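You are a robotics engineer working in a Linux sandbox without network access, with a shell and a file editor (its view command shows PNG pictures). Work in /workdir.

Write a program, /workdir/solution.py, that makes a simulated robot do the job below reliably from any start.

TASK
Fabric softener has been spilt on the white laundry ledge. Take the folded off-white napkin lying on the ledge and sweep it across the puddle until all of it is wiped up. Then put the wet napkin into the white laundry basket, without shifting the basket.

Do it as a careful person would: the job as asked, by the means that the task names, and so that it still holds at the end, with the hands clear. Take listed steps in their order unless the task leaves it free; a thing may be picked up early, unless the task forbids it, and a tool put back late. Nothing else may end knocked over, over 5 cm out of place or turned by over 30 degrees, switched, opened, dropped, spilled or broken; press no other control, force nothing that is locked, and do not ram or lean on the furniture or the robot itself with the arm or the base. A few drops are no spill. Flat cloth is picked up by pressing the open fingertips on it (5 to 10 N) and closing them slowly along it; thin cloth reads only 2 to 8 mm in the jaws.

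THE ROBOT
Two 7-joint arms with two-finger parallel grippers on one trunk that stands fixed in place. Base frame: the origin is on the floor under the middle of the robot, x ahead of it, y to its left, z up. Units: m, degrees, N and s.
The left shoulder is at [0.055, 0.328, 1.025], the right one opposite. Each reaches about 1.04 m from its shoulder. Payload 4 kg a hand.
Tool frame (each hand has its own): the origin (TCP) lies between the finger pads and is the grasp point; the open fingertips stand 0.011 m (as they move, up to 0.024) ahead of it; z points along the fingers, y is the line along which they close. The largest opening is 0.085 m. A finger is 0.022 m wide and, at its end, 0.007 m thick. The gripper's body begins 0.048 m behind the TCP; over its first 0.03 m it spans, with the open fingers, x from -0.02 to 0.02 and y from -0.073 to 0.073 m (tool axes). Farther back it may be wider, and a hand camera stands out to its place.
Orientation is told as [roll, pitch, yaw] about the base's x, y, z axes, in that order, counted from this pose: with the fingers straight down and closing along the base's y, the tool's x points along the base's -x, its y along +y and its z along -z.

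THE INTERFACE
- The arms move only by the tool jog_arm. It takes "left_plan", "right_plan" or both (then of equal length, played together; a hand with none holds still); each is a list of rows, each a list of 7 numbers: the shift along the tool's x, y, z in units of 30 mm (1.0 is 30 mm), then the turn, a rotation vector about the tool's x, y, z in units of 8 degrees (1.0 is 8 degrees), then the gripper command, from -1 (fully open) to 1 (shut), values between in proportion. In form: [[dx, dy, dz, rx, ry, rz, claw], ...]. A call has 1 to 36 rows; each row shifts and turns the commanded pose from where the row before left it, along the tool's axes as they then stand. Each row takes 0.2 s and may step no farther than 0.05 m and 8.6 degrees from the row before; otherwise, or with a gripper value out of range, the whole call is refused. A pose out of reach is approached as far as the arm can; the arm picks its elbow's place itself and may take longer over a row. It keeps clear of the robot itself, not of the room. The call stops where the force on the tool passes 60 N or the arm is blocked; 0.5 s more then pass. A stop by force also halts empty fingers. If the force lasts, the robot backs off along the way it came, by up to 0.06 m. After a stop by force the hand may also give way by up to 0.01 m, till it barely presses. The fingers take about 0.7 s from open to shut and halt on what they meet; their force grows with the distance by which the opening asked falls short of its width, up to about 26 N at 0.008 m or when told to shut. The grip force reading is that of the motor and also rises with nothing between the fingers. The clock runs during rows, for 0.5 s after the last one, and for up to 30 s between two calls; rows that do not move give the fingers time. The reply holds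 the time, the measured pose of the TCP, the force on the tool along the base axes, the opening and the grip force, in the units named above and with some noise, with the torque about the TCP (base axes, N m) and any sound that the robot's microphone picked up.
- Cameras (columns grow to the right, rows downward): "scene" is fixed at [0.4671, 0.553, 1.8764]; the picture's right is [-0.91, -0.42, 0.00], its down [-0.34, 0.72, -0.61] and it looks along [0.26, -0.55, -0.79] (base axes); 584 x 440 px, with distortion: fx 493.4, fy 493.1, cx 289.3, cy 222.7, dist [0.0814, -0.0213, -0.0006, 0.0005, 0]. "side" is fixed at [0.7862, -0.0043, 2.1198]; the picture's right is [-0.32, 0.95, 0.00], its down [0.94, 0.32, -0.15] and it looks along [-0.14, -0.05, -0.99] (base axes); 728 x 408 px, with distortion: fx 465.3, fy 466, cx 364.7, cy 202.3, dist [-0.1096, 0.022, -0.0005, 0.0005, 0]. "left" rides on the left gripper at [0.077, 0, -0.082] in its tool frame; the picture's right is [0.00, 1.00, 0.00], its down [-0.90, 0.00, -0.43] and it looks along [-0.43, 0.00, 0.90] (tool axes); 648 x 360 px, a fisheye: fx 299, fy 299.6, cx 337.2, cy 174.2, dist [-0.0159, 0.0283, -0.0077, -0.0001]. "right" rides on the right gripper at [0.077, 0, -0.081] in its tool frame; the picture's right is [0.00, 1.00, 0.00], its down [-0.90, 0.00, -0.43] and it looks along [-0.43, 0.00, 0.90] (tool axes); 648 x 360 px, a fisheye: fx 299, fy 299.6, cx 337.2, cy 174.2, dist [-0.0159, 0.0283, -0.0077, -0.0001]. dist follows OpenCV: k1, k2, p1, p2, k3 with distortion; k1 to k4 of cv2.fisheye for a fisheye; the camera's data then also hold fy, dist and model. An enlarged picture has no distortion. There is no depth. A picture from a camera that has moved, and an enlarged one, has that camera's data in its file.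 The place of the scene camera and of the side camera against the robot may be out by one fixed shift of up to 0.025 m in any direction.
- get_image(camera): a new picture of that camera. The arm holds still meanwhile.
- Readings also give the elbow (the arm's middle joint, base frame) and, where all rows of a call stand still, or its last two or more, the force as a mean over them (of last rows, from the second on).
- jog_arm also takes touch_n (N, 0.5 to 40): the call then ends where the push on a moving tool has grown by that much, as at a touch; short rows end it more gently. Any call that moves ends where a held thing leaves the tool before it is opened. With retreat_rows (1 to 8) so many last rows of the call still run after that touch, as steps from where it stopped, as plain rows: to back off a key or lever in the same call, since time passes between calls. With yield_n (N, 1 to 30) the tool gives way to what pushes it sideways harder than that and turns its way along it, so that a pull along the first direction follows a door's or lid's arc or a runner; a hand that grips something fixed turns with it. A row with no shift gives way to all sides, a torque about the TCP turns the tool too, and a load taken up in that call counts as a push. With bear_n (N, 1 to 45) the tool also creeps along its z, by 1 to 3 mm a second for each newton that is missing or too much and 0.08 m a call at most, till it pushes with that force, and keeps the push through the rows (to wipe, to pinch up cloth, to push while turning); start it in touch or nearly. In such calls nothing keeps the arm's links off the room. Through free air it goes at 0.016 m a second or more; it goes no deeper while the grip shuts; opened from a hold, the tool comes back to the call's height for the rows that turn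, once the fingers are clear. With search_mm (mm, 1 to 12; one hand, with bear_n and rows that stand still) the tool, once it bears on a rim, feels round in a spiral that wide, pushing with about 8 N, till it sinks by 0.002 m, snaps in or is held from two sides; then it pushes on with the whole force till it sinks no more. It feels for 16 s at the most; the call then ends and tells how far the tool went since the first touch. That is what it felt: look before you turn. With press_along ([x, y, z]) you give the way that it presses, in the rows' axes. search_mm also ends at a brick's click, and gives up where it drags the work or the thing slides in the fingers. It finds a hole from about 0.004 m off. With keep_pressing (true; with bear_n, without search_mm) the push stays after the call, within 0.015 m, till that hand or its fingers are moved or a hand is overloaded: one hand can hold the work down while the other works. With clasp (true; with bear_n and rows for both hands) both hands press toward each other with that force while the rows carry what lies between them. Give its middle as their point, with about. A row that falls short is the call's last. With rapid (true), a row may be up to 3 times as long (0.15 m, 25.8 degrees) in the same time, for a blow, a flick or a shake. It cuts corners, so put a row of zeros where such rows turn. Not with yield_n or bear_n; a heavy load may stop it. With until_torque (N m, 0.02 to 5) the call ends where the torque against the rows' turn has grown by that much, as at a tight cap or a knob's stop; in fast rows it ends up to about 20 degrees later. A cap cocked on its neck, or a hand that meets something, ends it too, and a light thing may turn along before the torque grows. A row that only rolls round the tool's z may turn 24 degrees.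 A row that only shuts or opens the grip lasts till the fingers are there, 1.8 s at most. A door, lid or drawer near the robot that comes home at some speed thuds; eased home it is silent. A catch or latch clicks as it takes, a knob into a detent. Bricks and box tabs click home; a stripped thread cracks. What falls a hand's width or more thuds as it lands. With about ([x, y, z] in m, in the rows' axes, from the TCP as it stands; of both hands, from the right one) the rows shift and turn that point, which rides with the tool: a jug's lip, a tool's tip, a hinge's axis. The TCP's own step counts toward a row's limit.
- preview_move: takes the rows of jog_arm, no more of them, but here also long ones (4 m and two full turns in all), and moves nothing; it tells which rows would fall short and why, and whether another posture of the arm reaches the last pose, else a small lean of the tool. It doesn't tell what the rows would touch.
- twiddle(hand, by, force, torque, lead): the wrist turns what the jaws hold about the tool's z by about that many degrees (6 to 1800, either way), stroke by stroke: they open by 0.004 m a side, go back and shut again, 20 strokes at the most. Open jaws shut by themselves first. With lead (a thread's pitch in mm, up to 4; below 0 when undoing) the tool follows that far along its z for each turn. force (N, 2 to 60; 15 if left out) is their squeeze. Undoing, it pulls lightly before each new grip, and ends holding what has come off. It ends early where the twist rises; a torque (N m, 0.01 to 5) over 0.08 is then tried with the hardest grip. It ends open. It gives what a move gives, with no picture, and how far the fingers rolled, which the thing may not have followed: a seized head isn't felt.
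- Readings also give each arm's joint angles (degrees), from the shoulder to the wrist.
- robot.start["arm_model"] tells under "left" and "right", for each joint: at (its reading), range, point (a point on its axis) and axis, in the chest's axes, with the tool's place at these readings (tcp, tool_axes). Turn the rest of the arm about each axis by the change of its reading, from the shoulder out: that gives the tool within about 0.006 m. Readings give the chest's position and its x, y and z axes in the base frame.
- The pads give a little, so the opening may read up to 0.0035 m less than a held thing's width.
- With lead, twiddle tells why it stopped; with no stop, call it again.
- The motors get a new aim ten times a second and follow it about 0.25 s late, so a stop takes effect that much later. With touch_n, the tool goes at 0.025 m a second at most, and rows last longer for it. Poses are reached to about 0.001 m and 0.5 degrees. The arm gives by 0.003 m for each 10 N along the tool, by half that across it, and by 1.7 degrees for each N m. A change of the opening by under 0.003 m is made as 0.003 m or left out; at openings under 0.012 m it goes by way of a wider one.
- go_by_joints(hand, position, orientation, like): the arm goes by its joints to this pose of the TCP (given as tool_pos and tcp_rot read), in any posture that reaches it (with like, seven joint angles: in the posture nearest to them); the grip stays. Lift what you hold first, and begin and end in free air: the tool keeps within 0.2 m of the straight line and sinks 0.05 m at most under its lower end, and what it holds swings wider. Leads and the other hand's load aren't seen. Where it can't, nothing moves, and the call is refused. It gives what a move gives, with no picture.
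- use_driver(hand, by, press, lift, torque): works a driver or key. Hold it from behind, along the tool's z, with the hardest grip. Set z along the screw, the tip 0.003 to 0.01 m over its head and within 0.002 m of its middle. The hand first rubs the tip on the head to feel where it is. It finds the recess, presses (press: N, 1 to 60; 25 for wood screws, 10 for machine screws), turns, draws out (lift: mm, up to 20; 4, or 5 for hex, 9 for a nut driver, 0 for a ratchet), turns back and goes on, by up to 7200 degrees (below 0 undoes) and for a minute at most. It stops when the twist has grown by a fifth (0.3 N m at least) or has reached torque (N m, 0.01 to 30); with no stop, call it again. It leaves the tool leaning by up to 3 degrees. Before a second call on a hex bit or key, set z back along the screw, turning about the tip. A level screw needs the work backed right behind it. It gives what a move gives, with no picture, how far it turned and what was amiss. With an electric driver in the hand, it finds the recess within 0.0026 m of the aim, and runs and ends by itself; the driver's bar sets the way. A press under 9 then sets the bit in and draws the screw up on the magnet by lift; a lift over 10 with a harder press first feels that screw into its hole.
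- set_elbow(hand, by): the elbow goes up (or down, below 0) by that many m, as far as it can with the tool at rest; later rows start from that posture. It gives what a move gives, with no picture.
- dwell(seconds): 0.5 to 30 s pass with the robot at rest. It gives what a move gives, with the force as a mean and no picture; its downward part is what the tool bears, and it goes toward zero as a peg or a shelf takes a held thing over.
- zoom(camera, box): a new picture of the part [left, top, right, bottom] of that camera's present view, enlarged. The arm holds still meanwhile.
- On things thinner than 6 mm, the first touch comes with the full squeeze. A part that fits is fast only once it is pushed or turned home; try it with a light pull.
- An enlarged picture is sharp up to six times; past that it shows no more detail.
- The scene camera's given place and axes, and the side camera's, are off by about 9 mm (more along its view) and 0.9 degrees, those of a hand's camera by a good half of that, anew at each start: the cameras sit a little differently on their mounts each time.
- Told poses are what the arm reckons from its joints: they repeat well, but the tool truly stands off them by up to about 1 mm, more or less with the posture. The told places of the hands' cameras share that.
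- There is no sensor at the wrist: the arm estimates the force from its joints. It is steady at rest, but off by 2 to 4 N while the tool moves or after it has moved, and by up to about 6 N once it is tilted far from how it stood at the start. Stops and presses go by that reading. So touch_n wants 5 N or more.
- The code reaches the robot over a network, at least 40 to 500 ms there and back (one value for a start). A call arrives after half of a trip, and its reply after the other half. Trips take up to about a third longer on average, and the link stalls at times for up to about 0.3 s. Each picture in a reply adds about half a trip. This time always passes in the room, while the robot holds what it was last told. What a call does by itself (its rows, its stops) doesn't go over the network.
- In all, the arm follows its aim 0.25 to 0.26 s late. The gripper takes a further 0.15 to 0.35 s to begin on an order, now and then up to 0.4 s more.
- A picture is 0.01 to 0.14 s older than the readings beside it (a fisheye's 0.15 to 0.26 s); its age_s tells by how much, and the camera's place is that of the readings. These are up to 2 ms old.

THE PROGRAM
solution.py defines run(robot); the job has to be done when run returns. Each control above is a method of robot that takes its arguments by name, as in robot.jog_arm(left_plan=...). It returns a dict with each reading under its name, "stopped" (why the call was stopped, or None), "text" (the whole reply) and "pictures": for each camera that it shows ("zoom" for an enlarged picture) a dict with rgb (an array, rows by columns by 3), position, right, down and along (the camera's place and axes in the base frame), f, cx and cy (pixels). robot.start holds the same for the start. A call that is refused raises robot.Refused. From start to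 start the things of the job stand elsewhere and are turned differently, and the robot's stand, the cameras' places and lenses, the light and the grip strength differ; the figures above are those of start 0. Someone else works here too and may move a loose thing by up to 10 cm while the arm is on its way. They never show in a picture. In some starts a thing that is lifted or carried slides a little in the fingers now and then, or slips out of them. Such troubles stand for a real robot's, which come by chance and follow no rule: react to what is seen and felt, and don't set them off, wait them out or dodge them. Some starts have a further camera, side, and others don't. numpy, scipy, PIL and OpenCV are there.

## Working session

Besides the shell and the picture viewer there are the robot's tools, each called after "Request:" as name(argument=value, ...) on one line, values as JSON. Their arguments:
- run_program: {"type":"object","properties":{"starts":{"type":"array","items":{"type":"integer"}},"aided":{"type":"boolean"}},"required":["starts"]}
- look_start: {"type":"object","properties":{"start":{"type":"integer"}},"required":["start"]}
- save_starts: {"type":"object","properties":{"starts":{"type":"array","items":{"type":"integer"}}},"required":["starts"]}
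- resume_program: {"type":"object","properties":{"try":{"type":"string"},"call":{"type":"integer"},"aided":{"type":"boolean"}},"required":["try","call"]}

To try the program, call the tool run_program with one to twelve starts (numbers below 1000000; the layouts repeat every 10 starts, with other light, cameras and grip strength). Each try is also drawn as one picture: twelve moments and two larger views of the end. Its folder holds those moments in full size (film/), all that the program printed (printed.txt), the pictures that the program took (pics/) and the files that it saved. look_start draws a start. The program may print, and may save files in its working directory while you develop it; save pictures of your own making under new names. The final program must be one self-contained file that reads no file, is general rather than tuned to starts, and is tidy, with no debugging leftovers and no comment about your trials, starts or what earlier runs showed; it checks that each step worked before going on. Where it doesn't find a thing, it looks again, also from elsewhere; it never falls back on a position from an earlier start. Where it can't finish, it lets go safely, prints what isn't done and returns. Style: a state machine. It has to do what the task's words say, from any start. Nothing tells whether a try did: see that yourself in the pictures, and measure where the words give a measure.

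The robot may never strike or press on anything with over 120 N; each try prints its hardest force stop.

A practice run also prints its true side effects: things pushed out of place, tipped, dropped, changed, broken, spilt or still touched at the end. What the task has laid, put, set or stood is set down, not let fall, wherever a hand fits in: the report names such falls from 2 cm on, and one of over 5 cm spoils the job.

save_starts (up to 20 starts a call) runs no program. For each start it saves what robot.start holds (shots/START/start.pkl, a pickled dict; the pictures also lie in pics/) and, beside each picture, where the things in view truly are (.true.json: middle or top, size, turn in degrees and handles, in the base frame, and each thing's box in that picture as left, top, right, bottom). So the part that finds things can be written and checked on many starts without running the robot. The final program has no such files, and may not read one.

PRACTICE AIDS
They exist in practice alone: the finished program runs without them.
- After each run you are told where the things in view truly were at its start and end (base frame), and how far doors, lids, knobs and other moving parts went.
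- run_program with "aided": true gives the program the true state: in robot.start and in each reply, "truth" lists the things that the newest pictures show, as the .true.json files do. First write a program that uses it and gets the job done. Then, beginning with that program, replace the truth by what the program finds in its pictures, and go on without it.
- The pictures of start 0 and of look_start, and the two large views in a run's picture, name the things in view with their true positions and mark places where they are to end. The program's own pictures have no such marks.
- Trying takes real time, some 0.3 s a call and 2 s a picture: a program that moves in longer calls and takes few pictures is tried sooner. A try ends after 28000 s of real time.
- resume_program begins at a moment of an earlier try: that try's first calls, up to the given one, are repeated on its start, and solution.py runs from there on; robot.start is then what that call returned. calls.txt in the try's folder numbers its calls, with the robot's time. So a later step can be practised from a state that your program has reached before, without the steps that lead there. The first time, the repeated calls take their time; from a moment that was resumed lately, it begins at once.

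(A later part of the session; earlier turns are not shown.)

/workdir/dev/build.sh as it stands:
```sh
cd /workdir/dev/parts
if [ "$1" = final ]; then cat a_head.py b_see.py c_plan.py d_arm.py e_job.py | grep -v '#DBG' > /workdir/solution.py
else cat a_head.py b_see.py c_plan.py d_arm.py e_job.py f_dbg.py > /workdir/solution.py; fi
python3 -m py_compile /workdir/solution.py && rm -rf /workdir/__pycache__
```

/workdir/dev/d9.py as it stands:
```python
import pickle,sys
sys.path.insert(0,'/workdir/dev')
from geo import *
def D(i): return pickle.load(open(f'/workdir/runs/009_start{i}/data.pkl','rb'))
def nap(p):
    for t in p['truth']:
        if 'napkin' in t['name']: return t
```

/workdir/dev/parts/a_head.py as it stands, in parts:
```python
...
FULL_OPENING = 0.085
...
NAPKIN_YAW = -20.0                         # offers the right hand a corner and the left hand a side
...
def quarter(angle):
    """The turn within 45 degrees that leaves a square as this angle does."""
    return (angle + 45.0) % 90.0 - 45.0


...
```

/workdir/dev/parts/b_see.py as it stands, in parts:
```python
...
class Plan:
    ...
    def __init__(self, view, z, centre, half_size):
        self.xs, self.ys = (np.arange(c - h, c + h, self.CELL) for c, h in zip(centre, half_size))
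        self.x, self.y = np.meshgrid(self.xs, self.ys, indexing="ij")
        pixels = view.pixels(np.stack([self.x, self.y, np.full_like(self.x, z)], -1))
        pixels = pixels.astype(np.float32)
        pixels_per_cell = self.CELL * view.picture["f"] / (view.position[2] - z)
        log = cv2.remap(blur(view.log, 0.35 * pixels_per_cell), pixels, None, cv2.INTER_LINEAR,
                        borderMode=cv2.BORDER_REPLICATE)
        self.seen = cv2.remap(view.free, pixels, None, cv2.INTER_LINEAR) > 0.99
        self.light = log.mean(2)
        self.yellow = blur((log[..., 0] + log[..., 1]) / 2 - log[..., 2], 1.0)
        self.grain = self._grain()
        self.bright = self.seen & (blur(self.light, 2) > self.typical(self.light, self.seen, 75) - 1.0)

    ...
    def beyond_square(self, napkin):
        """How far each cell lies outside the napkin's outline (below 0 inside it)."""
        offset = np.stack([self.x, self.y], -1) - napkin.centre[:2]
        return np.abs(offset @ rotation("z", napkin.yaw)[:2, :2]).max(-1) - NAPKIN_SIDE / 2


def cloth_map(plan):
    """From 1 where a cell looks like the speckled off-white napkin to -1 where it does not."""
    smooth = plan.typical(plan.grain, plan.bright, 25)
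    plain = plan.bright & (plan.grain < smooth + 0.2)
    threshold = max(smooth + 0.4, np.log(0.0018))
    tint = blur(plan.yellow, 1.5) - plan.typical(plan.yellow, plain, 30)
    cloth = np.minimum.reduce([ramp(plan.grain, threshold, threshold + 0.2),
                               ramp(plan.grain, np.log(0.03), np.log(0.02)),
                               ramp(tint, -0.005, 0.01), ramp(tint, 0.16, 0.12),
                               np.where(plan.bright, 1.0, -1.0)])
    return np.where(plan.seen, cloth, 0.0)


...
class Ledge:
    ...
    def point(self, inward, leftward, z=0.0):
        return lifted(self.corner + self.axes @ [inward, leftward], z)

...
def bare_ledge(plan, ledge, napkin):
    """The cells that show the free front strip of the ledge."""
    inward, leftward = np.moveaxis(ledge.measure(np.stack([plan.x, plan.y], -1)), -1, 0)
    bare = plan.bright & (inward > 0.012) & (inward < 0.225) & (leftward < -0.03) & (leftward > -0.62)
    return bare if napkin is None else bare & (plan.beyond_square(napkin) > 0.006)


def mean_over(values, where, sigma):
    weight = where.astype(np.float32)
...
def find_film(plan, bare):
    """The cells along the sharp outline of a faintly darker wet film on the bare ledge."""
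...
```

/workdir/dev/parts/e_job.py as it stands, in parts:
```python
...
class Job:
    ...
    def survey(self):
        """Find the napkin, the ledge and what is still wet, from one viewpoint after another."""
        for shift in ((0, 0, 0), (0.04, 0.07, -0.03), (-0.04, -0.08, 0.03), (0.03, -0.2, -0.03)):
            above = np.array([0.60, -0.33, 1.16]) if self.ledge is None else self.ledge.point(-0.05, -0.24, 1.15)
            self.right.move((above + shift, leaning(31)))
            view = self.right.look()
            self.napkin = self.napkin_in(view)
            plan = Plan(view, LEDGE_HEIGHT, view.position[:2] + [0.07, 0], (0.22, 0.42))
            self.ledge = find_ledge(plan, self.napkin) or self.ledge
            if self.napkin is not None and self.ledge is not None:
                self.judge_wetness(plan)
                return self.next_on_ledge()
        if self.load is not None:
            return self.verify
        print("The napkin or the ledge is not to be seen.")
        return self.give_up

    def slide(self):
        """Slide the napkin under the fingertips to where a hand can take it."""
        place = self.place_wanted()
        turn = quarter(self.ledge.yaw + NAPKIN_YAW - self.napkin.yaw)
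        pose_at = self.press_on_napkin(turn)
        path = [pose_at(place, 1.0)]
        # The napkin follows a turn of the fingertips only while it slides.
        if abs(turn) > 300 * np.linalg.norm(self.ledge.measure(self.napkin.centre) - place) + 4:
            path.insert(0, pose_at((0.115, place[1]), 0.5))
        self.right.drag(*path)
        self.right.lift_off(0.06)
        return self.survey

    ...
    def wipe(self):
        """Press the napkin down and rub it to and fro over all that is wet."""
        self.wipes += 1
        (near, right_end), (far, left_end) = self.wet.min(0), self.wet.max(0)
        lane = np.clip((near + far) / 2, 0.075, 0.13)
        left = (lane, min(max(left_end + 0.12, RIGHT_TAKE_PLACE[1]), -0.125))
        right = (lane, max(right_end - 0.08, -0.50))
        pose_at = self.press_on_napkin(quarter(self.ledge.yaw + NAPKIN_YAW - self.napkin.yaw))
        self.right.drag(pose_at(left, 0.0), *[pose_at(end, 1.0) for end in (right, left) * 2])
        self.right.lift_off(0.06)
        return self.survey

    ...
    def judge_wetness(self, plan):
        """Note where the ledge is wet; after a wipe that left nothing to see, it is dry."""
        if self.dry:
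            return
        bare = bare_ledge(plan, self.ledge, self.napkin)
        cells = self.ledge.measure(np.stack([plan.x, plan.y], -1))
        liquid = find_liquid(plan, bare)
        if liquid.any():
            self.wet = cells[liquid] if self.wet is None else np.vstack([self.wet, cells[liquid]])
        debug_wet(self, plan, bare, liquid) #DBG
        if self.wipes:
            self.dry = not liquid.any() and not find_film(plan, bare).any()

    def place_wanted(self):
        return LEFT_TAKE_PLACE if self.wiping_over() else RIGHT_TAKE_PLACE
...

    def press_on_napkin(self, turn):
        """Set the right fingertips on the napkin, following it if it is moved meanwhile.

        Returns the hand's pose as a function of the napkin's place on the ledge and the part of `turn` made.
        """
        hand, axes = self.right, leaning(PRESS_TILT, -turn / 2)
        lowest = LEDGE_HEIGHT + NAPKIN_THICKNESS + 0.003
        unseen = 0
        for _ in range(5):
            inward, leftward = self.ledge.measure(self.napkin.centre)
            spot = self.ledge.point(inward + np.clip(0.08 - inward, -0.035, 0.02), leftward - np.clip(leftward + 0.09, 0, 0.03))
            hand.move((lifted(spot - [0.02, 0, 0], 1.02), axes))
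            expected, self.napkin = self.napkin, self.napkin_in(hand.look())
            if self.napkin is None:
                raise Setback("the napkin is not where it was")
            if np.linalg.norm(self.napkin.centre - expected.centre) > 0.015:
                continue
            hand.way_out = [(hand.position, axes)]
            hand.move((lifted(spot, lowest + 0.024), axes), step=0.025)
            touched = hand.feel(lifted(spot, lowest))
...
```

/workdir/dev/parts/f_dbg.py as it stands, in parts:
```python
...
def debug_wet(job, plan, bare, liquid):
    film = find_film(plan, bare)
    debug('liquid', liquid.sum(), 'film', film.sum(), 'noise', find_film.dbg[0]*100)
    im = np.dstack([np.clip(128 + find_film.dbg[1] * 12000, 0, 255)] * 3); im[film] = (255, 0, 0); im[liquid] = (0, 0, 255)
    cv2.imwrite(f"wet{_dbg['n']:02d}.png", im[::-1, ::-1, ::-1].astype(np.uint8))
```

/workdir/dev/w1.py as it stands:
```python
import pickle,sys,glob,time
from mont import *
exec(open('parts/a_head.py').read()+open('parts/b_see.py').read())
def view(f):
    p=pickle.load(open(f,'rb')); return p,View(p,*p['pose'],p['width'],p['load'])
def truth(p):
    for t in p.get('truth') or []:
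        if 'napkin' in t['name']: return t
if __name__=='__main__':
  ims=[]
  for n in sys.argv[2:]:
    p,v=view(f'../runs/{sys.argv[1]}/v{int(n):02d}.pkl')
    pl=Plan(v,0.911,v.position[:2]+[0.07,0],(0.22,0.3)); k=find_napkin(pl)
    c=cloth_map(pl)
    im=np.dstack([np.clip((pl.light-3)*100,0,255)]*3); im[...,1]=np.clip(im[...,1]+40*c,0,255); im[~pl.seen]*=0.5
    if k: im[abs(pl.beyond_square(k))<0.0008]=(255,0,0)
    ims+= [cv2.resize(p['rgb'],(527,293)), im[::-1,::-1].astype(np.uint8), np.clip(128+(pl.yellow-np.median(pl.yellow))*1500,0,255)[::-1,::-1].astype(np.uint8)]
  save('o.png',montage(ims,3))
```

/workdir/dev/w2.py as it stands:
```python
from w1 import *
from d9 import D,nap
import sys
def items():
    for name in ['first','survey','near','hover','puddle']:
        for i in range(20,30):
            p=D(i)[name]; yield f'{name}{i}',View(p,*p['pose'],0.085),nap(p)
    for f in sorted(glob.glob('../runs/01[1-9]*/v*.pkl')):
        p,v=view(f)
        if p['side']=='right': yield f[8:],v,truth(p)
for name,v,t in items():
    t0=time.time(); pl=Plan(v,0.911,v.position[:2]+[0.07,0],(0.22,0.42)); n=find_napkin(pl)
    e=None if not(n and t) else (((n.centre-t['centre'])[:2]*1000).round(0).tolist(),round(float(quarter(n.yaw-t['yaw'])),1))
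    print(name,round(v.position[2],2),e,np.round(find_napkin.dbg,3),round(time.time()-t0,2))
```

```bash
cd /workdir/dev && python3 - <<'EOF'
s=open('parts/b_see.py').read()
s=s.replace("threshold = max(smooth + 0.4, np.log(0.0018))","threshold = max(smooth + 0.4, np.log(np.interp(plan.distance, [0.2, 0.38], [0.004, 0.002])))")
s=s.replace("        pixels_per_cell = self.CELL * view.picture[\"f\"] / (view.position[2] - z)\n","        self.distance = view.position[2] - z\n        pixels_per_cell = self.CELL * view.picture[\"f\"] / self.distance\n")
open('parts/b_see.py','w').write(s)
EOF
python3 w2.py | awk '{printf "%s | ", $0; if (NR%2==0) print ""}' | sed 's/011_start25.//g; s/\.0\([],]\)/\1/g'
```

```text
first20 1.24 ([-0, 2], -1.0) [1.    0.992 0.781 0.173] 0.11 | first21 1.24 ([-1, 7], 0.0) [1.    0.939 0.776 0.171] 0.1 | 
first22 1.24 ([-5, 2], 0.0) [1.    1.    0.788 0.168] 0.1 | first23 1.24 ([1, 2], 0.5) [1.    1.    0.837 0.168] 0.1 | 
first24 1.24 ([-3, -1], 0.0) [1.    1.    0.734 0.168] 0.11 | first25 1.24 ([2, -1], -0.5) [0.743 1.    0.627 0.168] 0.1 | 
first26 1.24 ([-8, -2], 0.5) [1.001 1.    0.804 0.163] 0.11 | first27 1.24 ([-3, -4], -1.0) [1.007 1.    0.78  0.166] 0.1 | 
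first28 1.24 ([-1, -4], -0.5) [1.    1.    0.839 0.168] 0.1 | first29 1.24 ([3, 5], -1.0) [1.    1.    0.789 0.176] 0.1 | 
survey20 1.23 ([5, 0], -1.0) [0.792 0.985 0.65  0.172] 0.1 | survey21 1.23 ([-1, 5], 0.5) [0.855 0.993 0.675 0.17 ] 0.1 | 
survey22 1.23 ([-4, 1], 0.0) [1.    1.    0.734 0.168] 0.1 | survey23 1.23 ([1, 0], 0.5) [0.935 1.    0.723 0.169] 0.11 | 
survey24 1.23 ([-1, -2], 0.0) [0.937 1.    0.705 0.168] 0.1 | survey25 1.23 ([9, -0], 0.0) [1.    0.986 0.893 0.17 ] 0.1 | 
survey26 1.23 ([-4, -5], 0.5) [0.991 0.999 0.722 0.162] 0.1 | survey27 1.23 ([-0, -2], -0.5) [1.001 1.    0.776 0.167] 0.1 | 
survey28 1.23 ([1, -4], -1.0) [0.868 1.    0.758 0.168] 0.1 | survey29 1.23 ([3, 7], 0.0) [0.845 1.    0.711 0.176] 0.1 | 
near20 1.13 ([-3, 2], -2.0) [0.886 0.985 0.727 0.174] 0.1 | near21 1.13 ([-1, 5], -0.5) [0.882 0.995 0.761 0.169] 0.1 | 
near22 1.13 ([-4, 1], -0.5) [0.886 1.    0.713 0.167] 0.1 | near23 1.13 ([2, -1], 0.0) [0.905 1.    0.744 0.166] 0.1 | 
near24 1.13 ([-2, 0], -0.5) [0.894 0.999 0.674 0.167] 0.1 | near25 1.13 ([6, -1], -1.0) [0.906 0.921 0.764 0.166] 0.1 | 
near26 1.13 ([1, 3], 0.0) [0.896 0.881 0.672 0.165] 0.1 | near27 1.13 ([0, -4], 0.0) [0.923 1.    0.657 0.164] 0.1 | 
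near28 1.13 ([1, -4], -1.0) [0.913 1.    0.757 0.167] 0.1 | near29 1.13 ([-1, 2], -0.5) [0.903 0.928 0.744 0.175] 0.1 | 
hover20 1.07 ([-14, 8], -1.0) [0.87  0.749 0.543 0.175] 0.11 | hover21 1.07 ([1, 4], -3.0) [0.768 0.996 0.54  0.169] 0.1 | 
hover22 1.07 ([-7, -1], 1.5) [0.749 0.818 0.765 0.167] 0.1 | hover23 1.07 ([2, -1], -0.5) [0.758 0.984 0.581 0.164] 0.1 | 
hover24 1.07 ([-1, -2], 1.0) [0.769 0.786 0.512 0.167] 0.1 | hover25 1.07 ([8, -4], 1.5) [0.809 0.728 0.578 0.164] 0.1 | 
hover26 1.07 ([-4, -0], 2.0) [0.765 0.431 0.533 0.163] 0.1 | hover27 1.07 ([4, -4], 0.0) [0.796 0.984 0.526 0.166] 0.1 | 
hover28 1.07 ([2, -4], -0.5) [0.762 0.865 0.56  0.165] 0.1 | hover29 1.07 ([6, 5], -1.0) [0.771 0.611 0.543 0.167] 0.11 | 
puddle20 1.15 ([-0, 4], -1.5) [0.985 0.502 0.737 0.174] 0.11 | puddle21 1.15 ([-2, 4], 0.0) [0.873 0.744 0.592 0.172] 0.1 | 
puddle22 1.15 ([-7, -2], 0.0) [1.    0.977 0.887 0.168] 0.1 | puddle23 1.15 ([1, -4], -0.5) [0.926 0.995 0.619 0.169] 0.11 | 
puddle24 1.15 ([-2, -4], 0.0) [0.943 0.952 0.653 0.168] 0.1 | puddle25 1.15 ([7, -4], 0.0) [1.    0.939 0.902 0.169] 0.1 | 
puddle26 1.15 ([-5, -12], 1.0) [1.001 0.697 0.804 0.161] 0.1 | puddle27 1.15 ([-0, -6], -1.0) [0.976 0.994 0.744 0.167] 0.1 | 
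puddle28 1.15 ([2, -7], -0.5) [0.849 0.98  0.627 0.165] 0.11 | puddle29 1.15 ([7, 7], -1.5) [0.923 0.981 0.566 0.174] 0.11 | 
v01.pkl 1.27 ([2, -2], 0.0) [0.916 0.993 0.669 0.167] 0.1 | v02.pkl 1.13 ([2, -0], 0.0) [0.979 0.935 0.799 0.162] 0.11 | 
v03.pkl 1.04 ([5, 2], -0.5) [0.83  0.64  0.595 0.162] 0.1 | v04.pkl 1.26 ([6, -2], -1.0) [1.    1.    0.793 0.167] 0.11 | 
v05.pkl 1.26 ([7, -2], -1.0) [1.    0.99  0.762 0.167] 0.1 | v06.pkl 1.13 ([6, -1], 0.5) [0.466 0.936 0.578 0.164] 0.11 | 
v07.pkl 1.05 None [0.339 0.906 0.488 0.161] 0.1 | v08.pkl 1.13 ([7, -1], -0.5) [0.464 0.922 0.595 0.162] 0.11 | 
v09.pkl 1.05 None [0.26  0.874 0.468 0.168] 0.11 | v10.pkl 1.26 ([3, -3], 0.0) [1.    1.    0.789 0.167] 0.1 | 
v11.pkl 1.13 ([3, -0], 0.0) [0.813 0.96  0.634 0.163] 0.1 | v12.pkl 1.05 ([4, -2], 1.0) [0.703 0.952 0.564 0.16 ] 0.1 | 
v13.pkl 1.26 ([5, -2], -1.0) [1.    1.    0.769 0.169] 0.1 | v14.pkl 1.13 ([7, 1], -1.0) [0.822 0.959 0.655 0.165] 0.1 | 
v15.pkl 1.26 ([5, -2], -1.5) [1.    1.    0.776 0.169] 0.1 | v16.pkl 1.13 ([5, 0], -2.0) [0.818 0.96  0.647 0.162] 0.1 | 
v17.pkl 1.13 ([7, 0], -1.5) [0.694 0.955 0.631 0.162] 0.1 | v18.pkl 1.26 ([4, -1], -1.0) [1.    1.    0.775 0.168] 0.1 | 
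v19.pkl 1.13 ([5, -1], -2.0) [0.828 0.957 0.651 0.162] 0.11 | v20.pkl 1.13 ([6, 0], -1.0) [0.683 0.954 0.624 0.164] 0.1 | 
v21.pkl 1.26 ([4, -1], -1.0) [1.    1.    0.783 0.168] 0.1 | v22.pkl 1.13 ([5, -0], -1.5) [0.829 0.959 0.653 0.161] 0.1 | 
v23.pkl 1.13 ([6, 0], -1.0) [0.595 0.938 0.614 0.163] 0.11 | v24.pkl 1.26 ([4, -1], -1.0) [1.    1.    0.781 0.168] 0.1 | 
v25.pkl 1.13 ([5, -0], -1.5) [0.826 0.958 0.664 0.162] 0.11 | v26.pkl 1.26 ([4, -2], -1.0) [1.    1.    0.786 0.168] 0.1 | 
v27.pkl 1.13 ([4, -1], -1.5) [0.829 0.96  0.649 0.163] 0.1 | v28.pkl 1.26 ([4, -1], -1.0) [1.    1.    0.769 0.168] 0.1 | 
v29.pkl 1.13 ([4, 0], -1.5) [0.811 0.967 0.659 0.163] 0.1 | v30.pkl 1.26 ([6, -1], -1.0) [1.    1.    0.772 0.169] 0.1 | 
v31.pkl 1.13 ([6, 1], -1.0) [0.832 0.959 0.654 0.164] 0.1 | v32.pkl 1.26 ([4, -1], -1.0) [1.    1.    0.783 0.168] 0.1 | 
v33.pkl 1.13 ([5, -0], -2.0) [0.822 0.957 0.651 0.162] 0.1 | v34.pkl 1.13 ([6, 1], -1.0) [0.588 0.942 0.606 0.161] 0.1 | 
v35.pkl 1.05 ([6, 0], -2.0) [0.434 0.928 0.532 0.16 ] 0.1 | v36.pkl 1.26 ([6, -2], -0.5) [0.858 0.972 0.724 0.166] 0.1 | 
v37.pkl 1.13 ([6, 0], -0.5) [0.472 0.936 0.608 0.164] 0.1 | 
```

```bash
cd /workdir/dev && python3 - <<'EOF'
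s=open('parts/b_see.py').read()
s=s.replace("threshold = max(smooth + 0.4, np.log(np.interp(plan.distance, [0.2, 0.38], [0.004, 0.002])))","threshold = np.maximum(smooth + 0.4, np.log(np.interp(plan.distance, [0.22, 0.42], [0.004, 0.002])))")
s=s.replace("""        pixels = view.pixels(np.stack([self.x, self.y, np.full_like(self.x, z)], -1))
        pixels = pixels.astype(np.float32)
        self.distance = view.position[2] - z
        pixels_per_cell = self.CELL * view.picture["f"] / self.distance
""","""        points = np.stack([self.x, self.y, np.full_like(self.x, z)], -1)
        self.distance = np.linalg.norm(points - view.position, axis=-1)
        pixels = view.pixels(points).astype(np.float32)
        pixels_per_cell = self.CELL * view.picture["f"] / (view.position[2] - z)
""")
s=s.replace("plan.beyond_square(napkin) > 0.006)\n\n\ndef mean_over","plan.beyond_square(napkin) > 0.014)\n\n\ndef mean_over")
open('parts/b_see.py','w').write(s)

s=open('parts/e_job.py').read()
s=s.replace('''        for shift in ((0, 0, 0), (0.04, 0.07, -0.03)''','''        self.right.opening = FULL_OPENING
        for shift in ((0, 0, 0), (0.04, 0.07, -0.03)''')
s=s.replace('''        pose_at = self.press_on_napkin(turn)
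''','''        pose_at = self.press_on_napkin(turn, place[0])
''')
s=s.replace('''        right = (lane, max(right_end - 0.08, -0.50))
        pose_at = self.press_on_napkin(quarter(self.ledge.yaw + NAPKIN_YAW - self.napkin.yaw))''','''        right = (lane, max(right_end - 0.04, -0.50))
        pose_at = self.press_on_napkin(quarter(self.ledge.yaw + NAPKIN_YAW - self.napkin.yaw), lane)''')
s=s.replace("def press_on_napkin(self, turn):","def press_on_napkin(self, turn, inward_wanted):")
s=s.replace('''            spot = self.ledge.point(inward + np.clip(0.08 - inward, -0.035, 0.02), leftward - np.clip(leftward + 0.09, 0, 0.03))
''','''            # Near its middle, but over the ledge all the way and clear of the washer.
            off_middle = max(min(0.115 - inward, 0.0), 0.04 - min(inward, inward_wanted))
            spot = self.ledge.point(inward + off_middle, leftward - np.clip(leftward + 0.09, 0, 0.03))
''')
s=s.replace('''        debug_wet(self, plan, bare, liquid) #DBG
        if self.wipes:
            self.dry = not liquid.any() and not find_film(plan, bare).any()
''','''        debug_wet(self, plan, bare, liquid) #DBG
        if self.wipes:
            was_wet = ((cells > self.wet.min(0) - 0.02) & (cells < self.wet.max(0) + 0.02)).all(-1)
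            self.dry = not liquid.any() and not (find_film(plan, bare) & was_wet).any()
''')
open('parts/e_job.py','w').write(s)
EOF
python3 w2.py | awk '{print $1,$3,$4,$5,$7}' | grep -E "puddle|first" | tr '\n' ' '; sh build.sh
```

```text
first20 ([-0.0, 2.0], -1.0) 0.995 first21 ([-1.0, 7.0], 0.0) 0.939 first22 ([-5.0, 2.0], 0.0) 1. first23 ([1.0, 1.0], 0.5) 1. first24 ([-3.0, -1.0], 0.0) 1. first25 ([2.0, -2.0], -1.0) 1. first26 ([-8.0, -3.0], 1.0) 1. first27 ([-3.0, -4.0], -1.0) 1. first28 ([-1.0, -4.0], -0.5) 1. first29 ([3.0, 4.0], -1.0) 1. puddle20 ([-1.0, 4.0], -1.0) 0.876 puddle21 ([1.0, 4.0], -2.5) 0.915 puddle22 ([-7.0, -2.0], 0.0) 0.995 puddle23 ([1.0, -4.0], -0.5) 1. puddle24 ([-2.0, -4.0], 0.0) 0.998 puddle25 ([7.0, -5.0], 0.0) 0.979 puddle26 ([-2.0, -7.0], 0.5) 0.988 puddle27 ([-0.0, -6.0], -1.0) 0.999 puddle28 ([2.0, -7.0], -0.5) 1. puddle29 ([5.0, 11.0], -1.5) 1. 
```

Request:
run_program(starts=[25], aided=true)

```text
start 25: the program ran to its end; ended at 270 s after 186 calls; force stops 0; side effects: none; picture: runs/012_start25/film.png
truly, at the start (base frame, m): folded napkin middle [0.848, -0.259, 0.907], turned -94.0 degrees; white laundry basket top [0.885, 0.135, 0.937], turned -90.0 degrees; washer program button middle [0.539, 0.281, 0.888], slid to -0.0 (shut 0.0, open 0.003); washer water level button middle [0.539, 0.226, 0.888], slid to -0.0 (shut 0.0, open 0.003); washer start button middle [0.539, 0.04, 0.888], slid to -0.0 (shut 0.0, open 0.003); washer power button middle [0.539, -0.015, 0.888], slid to -0.0 (shut 0.0, open 0.003)
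truly, at the end (base frame, m): folded napkin middle [0.906, 0.153, 0.944], turned -87.0 degrees; white laundry basket top [0.885, 0.135, 0.937], turned -90.0 degrees; laundry powder pail middle [1.05, -0.38, 1.042], turned -87.0 degrees; dryer timer dial middle [0.778, -0.521, 1.486], turned to 0.0 degrees (shut 0.0, open 240.0); dosing cup middle [1.01, -0.325, 1.216], turned -90.0 degrees; fabric softener bottle middle [1.015, -0.222, 1.051], turned -10.0 degrees; powder pail lid middle [1.05, -0.372, 1.189], turned -87.0 degrees; lint wand middle [0.954, -0.352, 1.435], turned -90.0 degrees; lid middle [1.015, -0.222, 1.184], turned -10.0 degrees; dryer heat dial middle [0.778, -0.598, 1.486], turned to 0.0 degrees (shut -50.0, open 50.0)
truly, parts that move: washer program button slides from 0 (shut) to 3 (open) mm: -0 at the start, -0 to -0 on the way, -0 at the end; washer water level button slides from 0 (shut) to 3 (open) mm: -0 at the start, -0 to -0 on the way, -0 at the end; washer start button slides from 0 (shut) to 3 (open) mm: -0 at the start, -0 to -0 on the way, -0 at the end; washer power button slides from 0 (shut) to 3 (open) mm: -0 at the start, -0 to -0 on the way, -0 at the end; dryer timer dial turns from 0 (shut) to 240 (open) degrees: 0 at the start, 0 to 0 on the way, 0 at the end; washing machine lid turns from 0 (shut) to 100 (open) degrees: -0 at the start, -0 to -0 on the way, -0 at the end; cold washing machine tap turns from 0 (shut) to 180 (open) degrees: 180 at the start, 180 to 180 on the way, 180 at the end; dryer heat dial turns from -50 (shut) to 50 (open) degrees: 0 at the start, 0 to 0 on the way, 0 at the end
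Setback in the step 'set_down': the napkin left the left hand
Setback in the step 'slide': the napkin is not where it was
Setback in the step 'slide': the fingertips did not get onto the napkin
Setback in the step 'slide': the napkin is not where it was
Setback in the step 'slide': the fingertips did not get onto the napkin
Setback in the step 'slide': the napkin is not where it was
Setback in the step 'slide': the fingertips did not get onto the napkin
Setback in the step 'slide': the fingertips did not get onto the napkin
Setback in the step 'slide': the napkin is not where it was
Giving up: the step 'recover' keeps coming back.
Not done: the napkin was not seen in the basket.
```

```bash
cd /workdir && cut -c1-170 runs/012_start25/log.txt | awk '/== wipe/{p=1} p' | head -125
```

```text
== wipe
  r 73.5 [ 0.748 -0.324  1.021] [   0   30 -179] F [ 1  0 -2] w 0.0853 q [-1 33 -2 73  1 44  1] 
    pic 9
    napkin (0.767,-0.322,-19.0) (0.931 1.000 0.695 0.164)
  r 75.2 [ 0.767 -0.324  0.94 ] [   0   30 -179] F [1 0 1] w 0.0853 q [ 0 40 -1 76  1 34  0] 
  r 77.1 [ 0.767 -0.325  0.926] [   0   30 -179] F [0 2 1] w 0.0853 q [-1 41 -1 77  1 32  0] STOP ght hand): the force on the tool changed by as much as 
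    pic 10
    napkin (0.766,-0.322,-19.0) (0.574 0.928 0.480 0.161)
  r 85.1 [ 0.832 -0.602  0.924] [  0  30 179] F [-1 -1  8] w 0.0861 q [-26  60  -9  39  -4  53  24] 
       TRUE [0.824, -0.593, 0.906] -23.000 0
  r 92.9 [ 0.833 -0.464  0.925] [  0  30 179] F [-2 -2  9] w 0.0856 q [-14  52  -5  56  -2  43  12] 
       TRUE [0.823, -0.456, 0.906] -23.000 0
  r 100.7 [ 0.833 -0.391  0.924] [  0  30 179] F [2 0 8] w 0.0861 q [-6 50 -2 59 -1 40  5] 
       TRUE [0.823, -0.385, 0.906] -22.000 0
  r 102.4 [ 0.833 -0.323  0.925] [  0  30 179] F [-1 -2  8] w 0.0861 q [ 1 50  1 60  0 40 -2] 
       TRUE [0.824, -0.32, 0.906] -22.000 0
  r 103.6 [ 0.832 -0.322  0.975] [  0  30 179] F [ 1  1 -2] w 0.0853 q [ 1 48  1 54  0 49 -2] 
       TRUE [0.824, -0.319, 0.907] -22.000 0
== survey
  r 106.0 [ 0.661 -0.409  1.151] [  0  31 180] F [ 0  0 -1] w 0.0853 q [-12  19  -3  73  -5  58  11] 
    pic 11
    napkin (0.829,-0.322,-22.5) (1.000 1.000 0.779 0.168)
    liquid 0 film 0 noise 0.344
    miss [0.08  0.059] [ 0.712 -0.17 ] -0.381
== slide
  r 108.2 [ 0.812 -0.322  1.02 ] [  0  30 179] F [ 0 -1 -1] w 0.0853 q [ 1 43  1 56  1 52 -2] 
    pic 12
    napkin (0.830,-0.319,-23.0) (0.925 1.000 0.681 0.164)
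  r 109.9 [ 0.83  -0.322  0.941] [  0  30 179] F [1 0 0] w 0.0853 q [ 1 48  1 59  1 42 -2] 
  r 111.5 [ 0.831 -0.322  0.927] [  0  30 179] F [1 0 0] w 0.0853 q [ 1 49  1 60  1 41 -2] STOP ght hand): the force on the tool changed by as much as 
    pic 13
    napkin (0.824,-0.323,-24.0) (0.545 0.885 0.463 0.166)
  r 114.1 [ 0.752 -0.382  0.925] [   0   31 -179] F [5 2 7] w 0.0853 q [-9 39 -5 82 -1 28  7] 
       TRUE [0.749, -0.377, 0.906] -20.000 0
  r 115.5 [ 0.75  -0.383  0.976] [   0   30 -179] F [-1  0 -2] w 0.0853 q [-9 36 -5 76 -1 38  7] 
       TRUE [0.749, -0.377, 0.907] -20.000 0
== survey
  r 117.3 [ 0.66 -0.41  1.15] [   0   31 -180] F [ 1  1 -1] w 0.0853 q [-14  19  -6  73  -3  58  10] 
    pic 14
    napkin (0.754,-0.379,-20.5) (1.000 1.000 0.844 0.165)
    miss [0.006 0.003] [ 0.711 -0.172] -0.308
== find_basket
  l 120.7 [0.663 0.128 1.36 ] [   0   54 -180] F [ 0  0 -2] w 0.0853 q [ 17  17 -21  53  37  66 -36] 
    pic 15
  l 125.3 [0.712 0.069 1.32 ] [-55   0  75] F [-1  1 -2] w 0.0853 q [  5  24 -39  54  37  54  64] 
    pic 16
    basket (0.883,0.129,0.0) (0.881,0.132,0.5) [-0.005 -0.001 -0.     0.006 -0.001 -0.006] (346 368)
== fetch
  r 127.8 [ 0.658 -0.672  1.149] [   0   31 -180] F [ 1  0 -3] w 0.0853 q [-41  36  -6  45 -15  74  38] 
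  l 130.8 [ 0.601 -0.321  1.252] [-74   0  70] F [ 0  1 -3] w 0.0853 q [ 58  46 -18  43  81  53  16] 
  l 133.6 [ 0.602 -0.323  0.908] [-91   0  69] F [-2  1 -5] w 0.0296 q [ 69  73   8  69 125  60 -64] 
  l 135.2 [ 0.668 -0.347  0.906] [-90   0  70] F [-4  1 -4] w 0.0296 q [ 64  78   8  52 122  51 -55] 
  l 137.0 [ 0.678 -0.351  0.906] [-90   0  70] F [-4  2 -4] w 0.0299 q [ 63  79   8  49 121  50 -53] STOP ft hand): the force on the tool changed by as much as w
    edge error [-0.006  0.    -0.   ]
  l 138.2 [ 0.674 -0.35   0.908] [-90   0  70] F [-1  1 -5] w 0.0296 q [ 63  79   8  50 122  50 -54] 
  l 139.7 [ 0.674 -0.349  0.908] [-90   0  69] F [-2  0 -4] w 0.0099 q [ 63  78   8  51 122  50 -55] 
       TRUE [0.749, -0.378, 0.909] -20.000 1
    pic 17
    napkin (0.757,-0.380,-21.0) (1.000 0.968 0.845 0.169)
    seen in hand (0.757,-0.380,-21.0) (0.754,-0.379,-20.5) [-0.006  0.    -0.   ]
== carry
  l 141.1 [ 0.674 -0.349  0.947] [-90   0  70] F [-1  1 -6] w 0.0099 q [ 63  74   8  53 121  49 -52] 
       TRUE [0.749, -0.377, 0.949] -19.000 1
  l 142.3 [ 0.709 -0.35   0.988] [-90   0  69] F [-3  1 -5] w 0.0099 q [ 60  73   8  47 119  43 -47] 
       TRUE [0.784, -0.378, 0.99] -20.000 1
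  l 145.5 [ 0.711 -0.349  1.295] [-90   0  69] F [-3  2 -6] w 0.0099 q [56 60 -8 18 82 39 19] 
       TRUE [0.785, -0.377, 1.297] -20.000 0
  l 149.7 [0.708 0.072 1.319] [-80   0  75] F [-2  1 -4] w 0.0099 q [ 30  12   4  90  98  11 -11] 
       TRUE [0.783, 0.052, 1.307] -14.000 10
       TRUE [0.783, 0.053, 1.307] -14.000 10
    pic 18
    basket again (0.873,0.131,0.9) (100 111)
== set_down
    room 0.029 [ 2.018 54.84  -0.013  0.014]
  l 152.1 [0.819 0.144 1.295] [-65   0  92] F [-1  1 -3] w 0.0099 q [ 15  30 -15  55  48  42  44] 
       TRUE [0.89, 0.146, 1.264] 3.000 25
  l 155.6 [0.86  0.146 1.102] [-39   0  92] F [ 0  0 -3] w 0.0 q [ 12  52 -22  29  34  65  63] STOP eft hand): the held thing left the tool; the commanded 
       TRUE [0.906, 0.153, 0.943] 3.000 0
== recover
  l 157.2 [0.86  0.146 1.102] [-39   0  92] F [ 0  1 -2] w 0.0299 q [ 12  52 -22  29  34  65  63] 
       TRUE [0.906, 0.153, 0.944] 3.000 0
  l 159.1 [0.817 0.145 1.296] [-65   0  92] F [-1  2 -2] w 0.0299 q [ 16  29 -13  55  47  42  45] 
  l 161.1 [0.711 0.071 1.32 ] [-80   0  75] F [ 0  1 -4] w 0.0299 q [32 12  7 89 95 10 -8] 
  l 164.5 [ 0.71  -0.35   1.295] [-90   0  69] F [-3  1 -4] w 0.0299 q [57 61 -5 17 79 39 20] 
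  l 167.1 [ 0.711 -0.349  0.987] [-90   0  69] F [-2  0 -3] w 0.0299 q [ 67  74  27  48 106  35 -52] 
  l 168.1 [ 0.674 -0.35   0.948] [-90   0  69] F [-1  2 -4] w 0.0299 q [ 71  76  28  54 109  40 -59] 
  l 169.1 [ 0.674 -0.349  0.908] [-90   0  69] F [-3  2 -4] w 0.0299 q [ 70  80  28  52 110  41 -61] 
  l 170.3 [ 0.6   -0.321  0.907] [-90   0  69] F [-2  1 -4] w 0.0299 q [ 78  74  28  70 114  48 -72] 
  l 171.6 [ 0.6   -0.322  0.977] [-90   0  70] F [-2  2 -3] w 0.0299 q [ 79  67  28  72 113  46 -66] 
  l 174.1 [ 0.601 -0.322  1.255] [-75   0  70] F [-1  2 -4] w 0.0299 q [64 44 -3 44 69 48 17] 
== survey
  r 176.2 [ 0.662 -0.412  1.151] [  0  31 179] F [ 1  0 -3] w 0.0853 q [-13  19  -5  72  -3  58  10] 
    pic 19
    napkin (0.601,-0.442,0.5) (0.922 0.497 0.555 0.166)
    miss [-0.146 -0.064] [ 0.711 -0.169] -0.387
== slide
  r 178.2 [ 0.73  -0.443  1.02 ] [   0   30 -170] F [ 0  2 -2] w 0.0853 q [-21  35 -10  72  -9  47  29] 
    pic 20
    napkin None (0.393 0.368 0.486 0.167)
== recover
== survey
  r 180.1 [ 0.659 -0.409  1.149] [   0   31 -180] F [ 2  2 -2] w 0.0853 q [-14  18  -5  74  -4  57  11] 
    pic 21
    napkin (0.592,-0.442,0.0) (0.872 0.493 0.545 0.168)
    miss [-0.156 -0.062] [ 0.712 -0.17 ] -0.440
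== slide
  r 182.1 [ 0.73  -0.443  1.02 ] [   0   30 -170] F [ 0 -1  0] w 0.0853 q [-20  34 -10  72  -8  47  28] 
    pic 22
    napkin (0.631,-0.481,1.5) (0.412 0.354 0.485 0.167)
  r 183.3 [ 0.729 -0.481  1.02 ] [   0   30 -170] F [-1  0 -3] w 0.0853 q [-25  36 -11  69 -10  49  33] 
    pic 23
    napkin (0.630,-0.514,0.0) (0.410 0.440 0.478 0.169)
  r 184.3 [ 0.729 -0.515  1.02 ] [   0   30 -170] F [ 0  2 -2] w 0.0853 q [-28  38 -11  66 -10  51  36] 
    pic 24
    napkin (0.632,-0.553,2.0) (0.411 0.422 0.402 0.168)
  r 185.4 [ 0.729 -0.554  1.02 ] [   0   30 -170] F [ 0  1 -1] w 0.0853 q [-32  40 -12  62 -11  54  39] 
    pic 25
    napkin (0.631,-0.543,-1.5) (0.439 0.429 0.468 0.166)
  r 187.1 [ 0.75  -0.555  0.941] [   0   30 -170] F [ 0  1 -2] w 0.0853 q [-31  46 -12  65 -11  45  41] 
  r 189.0 [ 0.748 -0.555  0.916] [   0   30 -170] F [ 1  0 -2] w 0.0853 q [-31  48 -12  67 -12  42  42] 
    pic 26
    napkin None (0.035 0.100 0.262 0.167)
  r 190.5 [ 0.748 -0.554  0.966] [   0   30 -170] F [-1  1  0] w 0.0853 q [-31  45 -12  63 -11  48  40] 
  r 191.6 [ 0.729 -0.544  1.02 ] [   0   30 -170] F [ 1  0 -1] w 0.0853 q [-31  39 -12  64 -11  53  38] 
    pic 27
```

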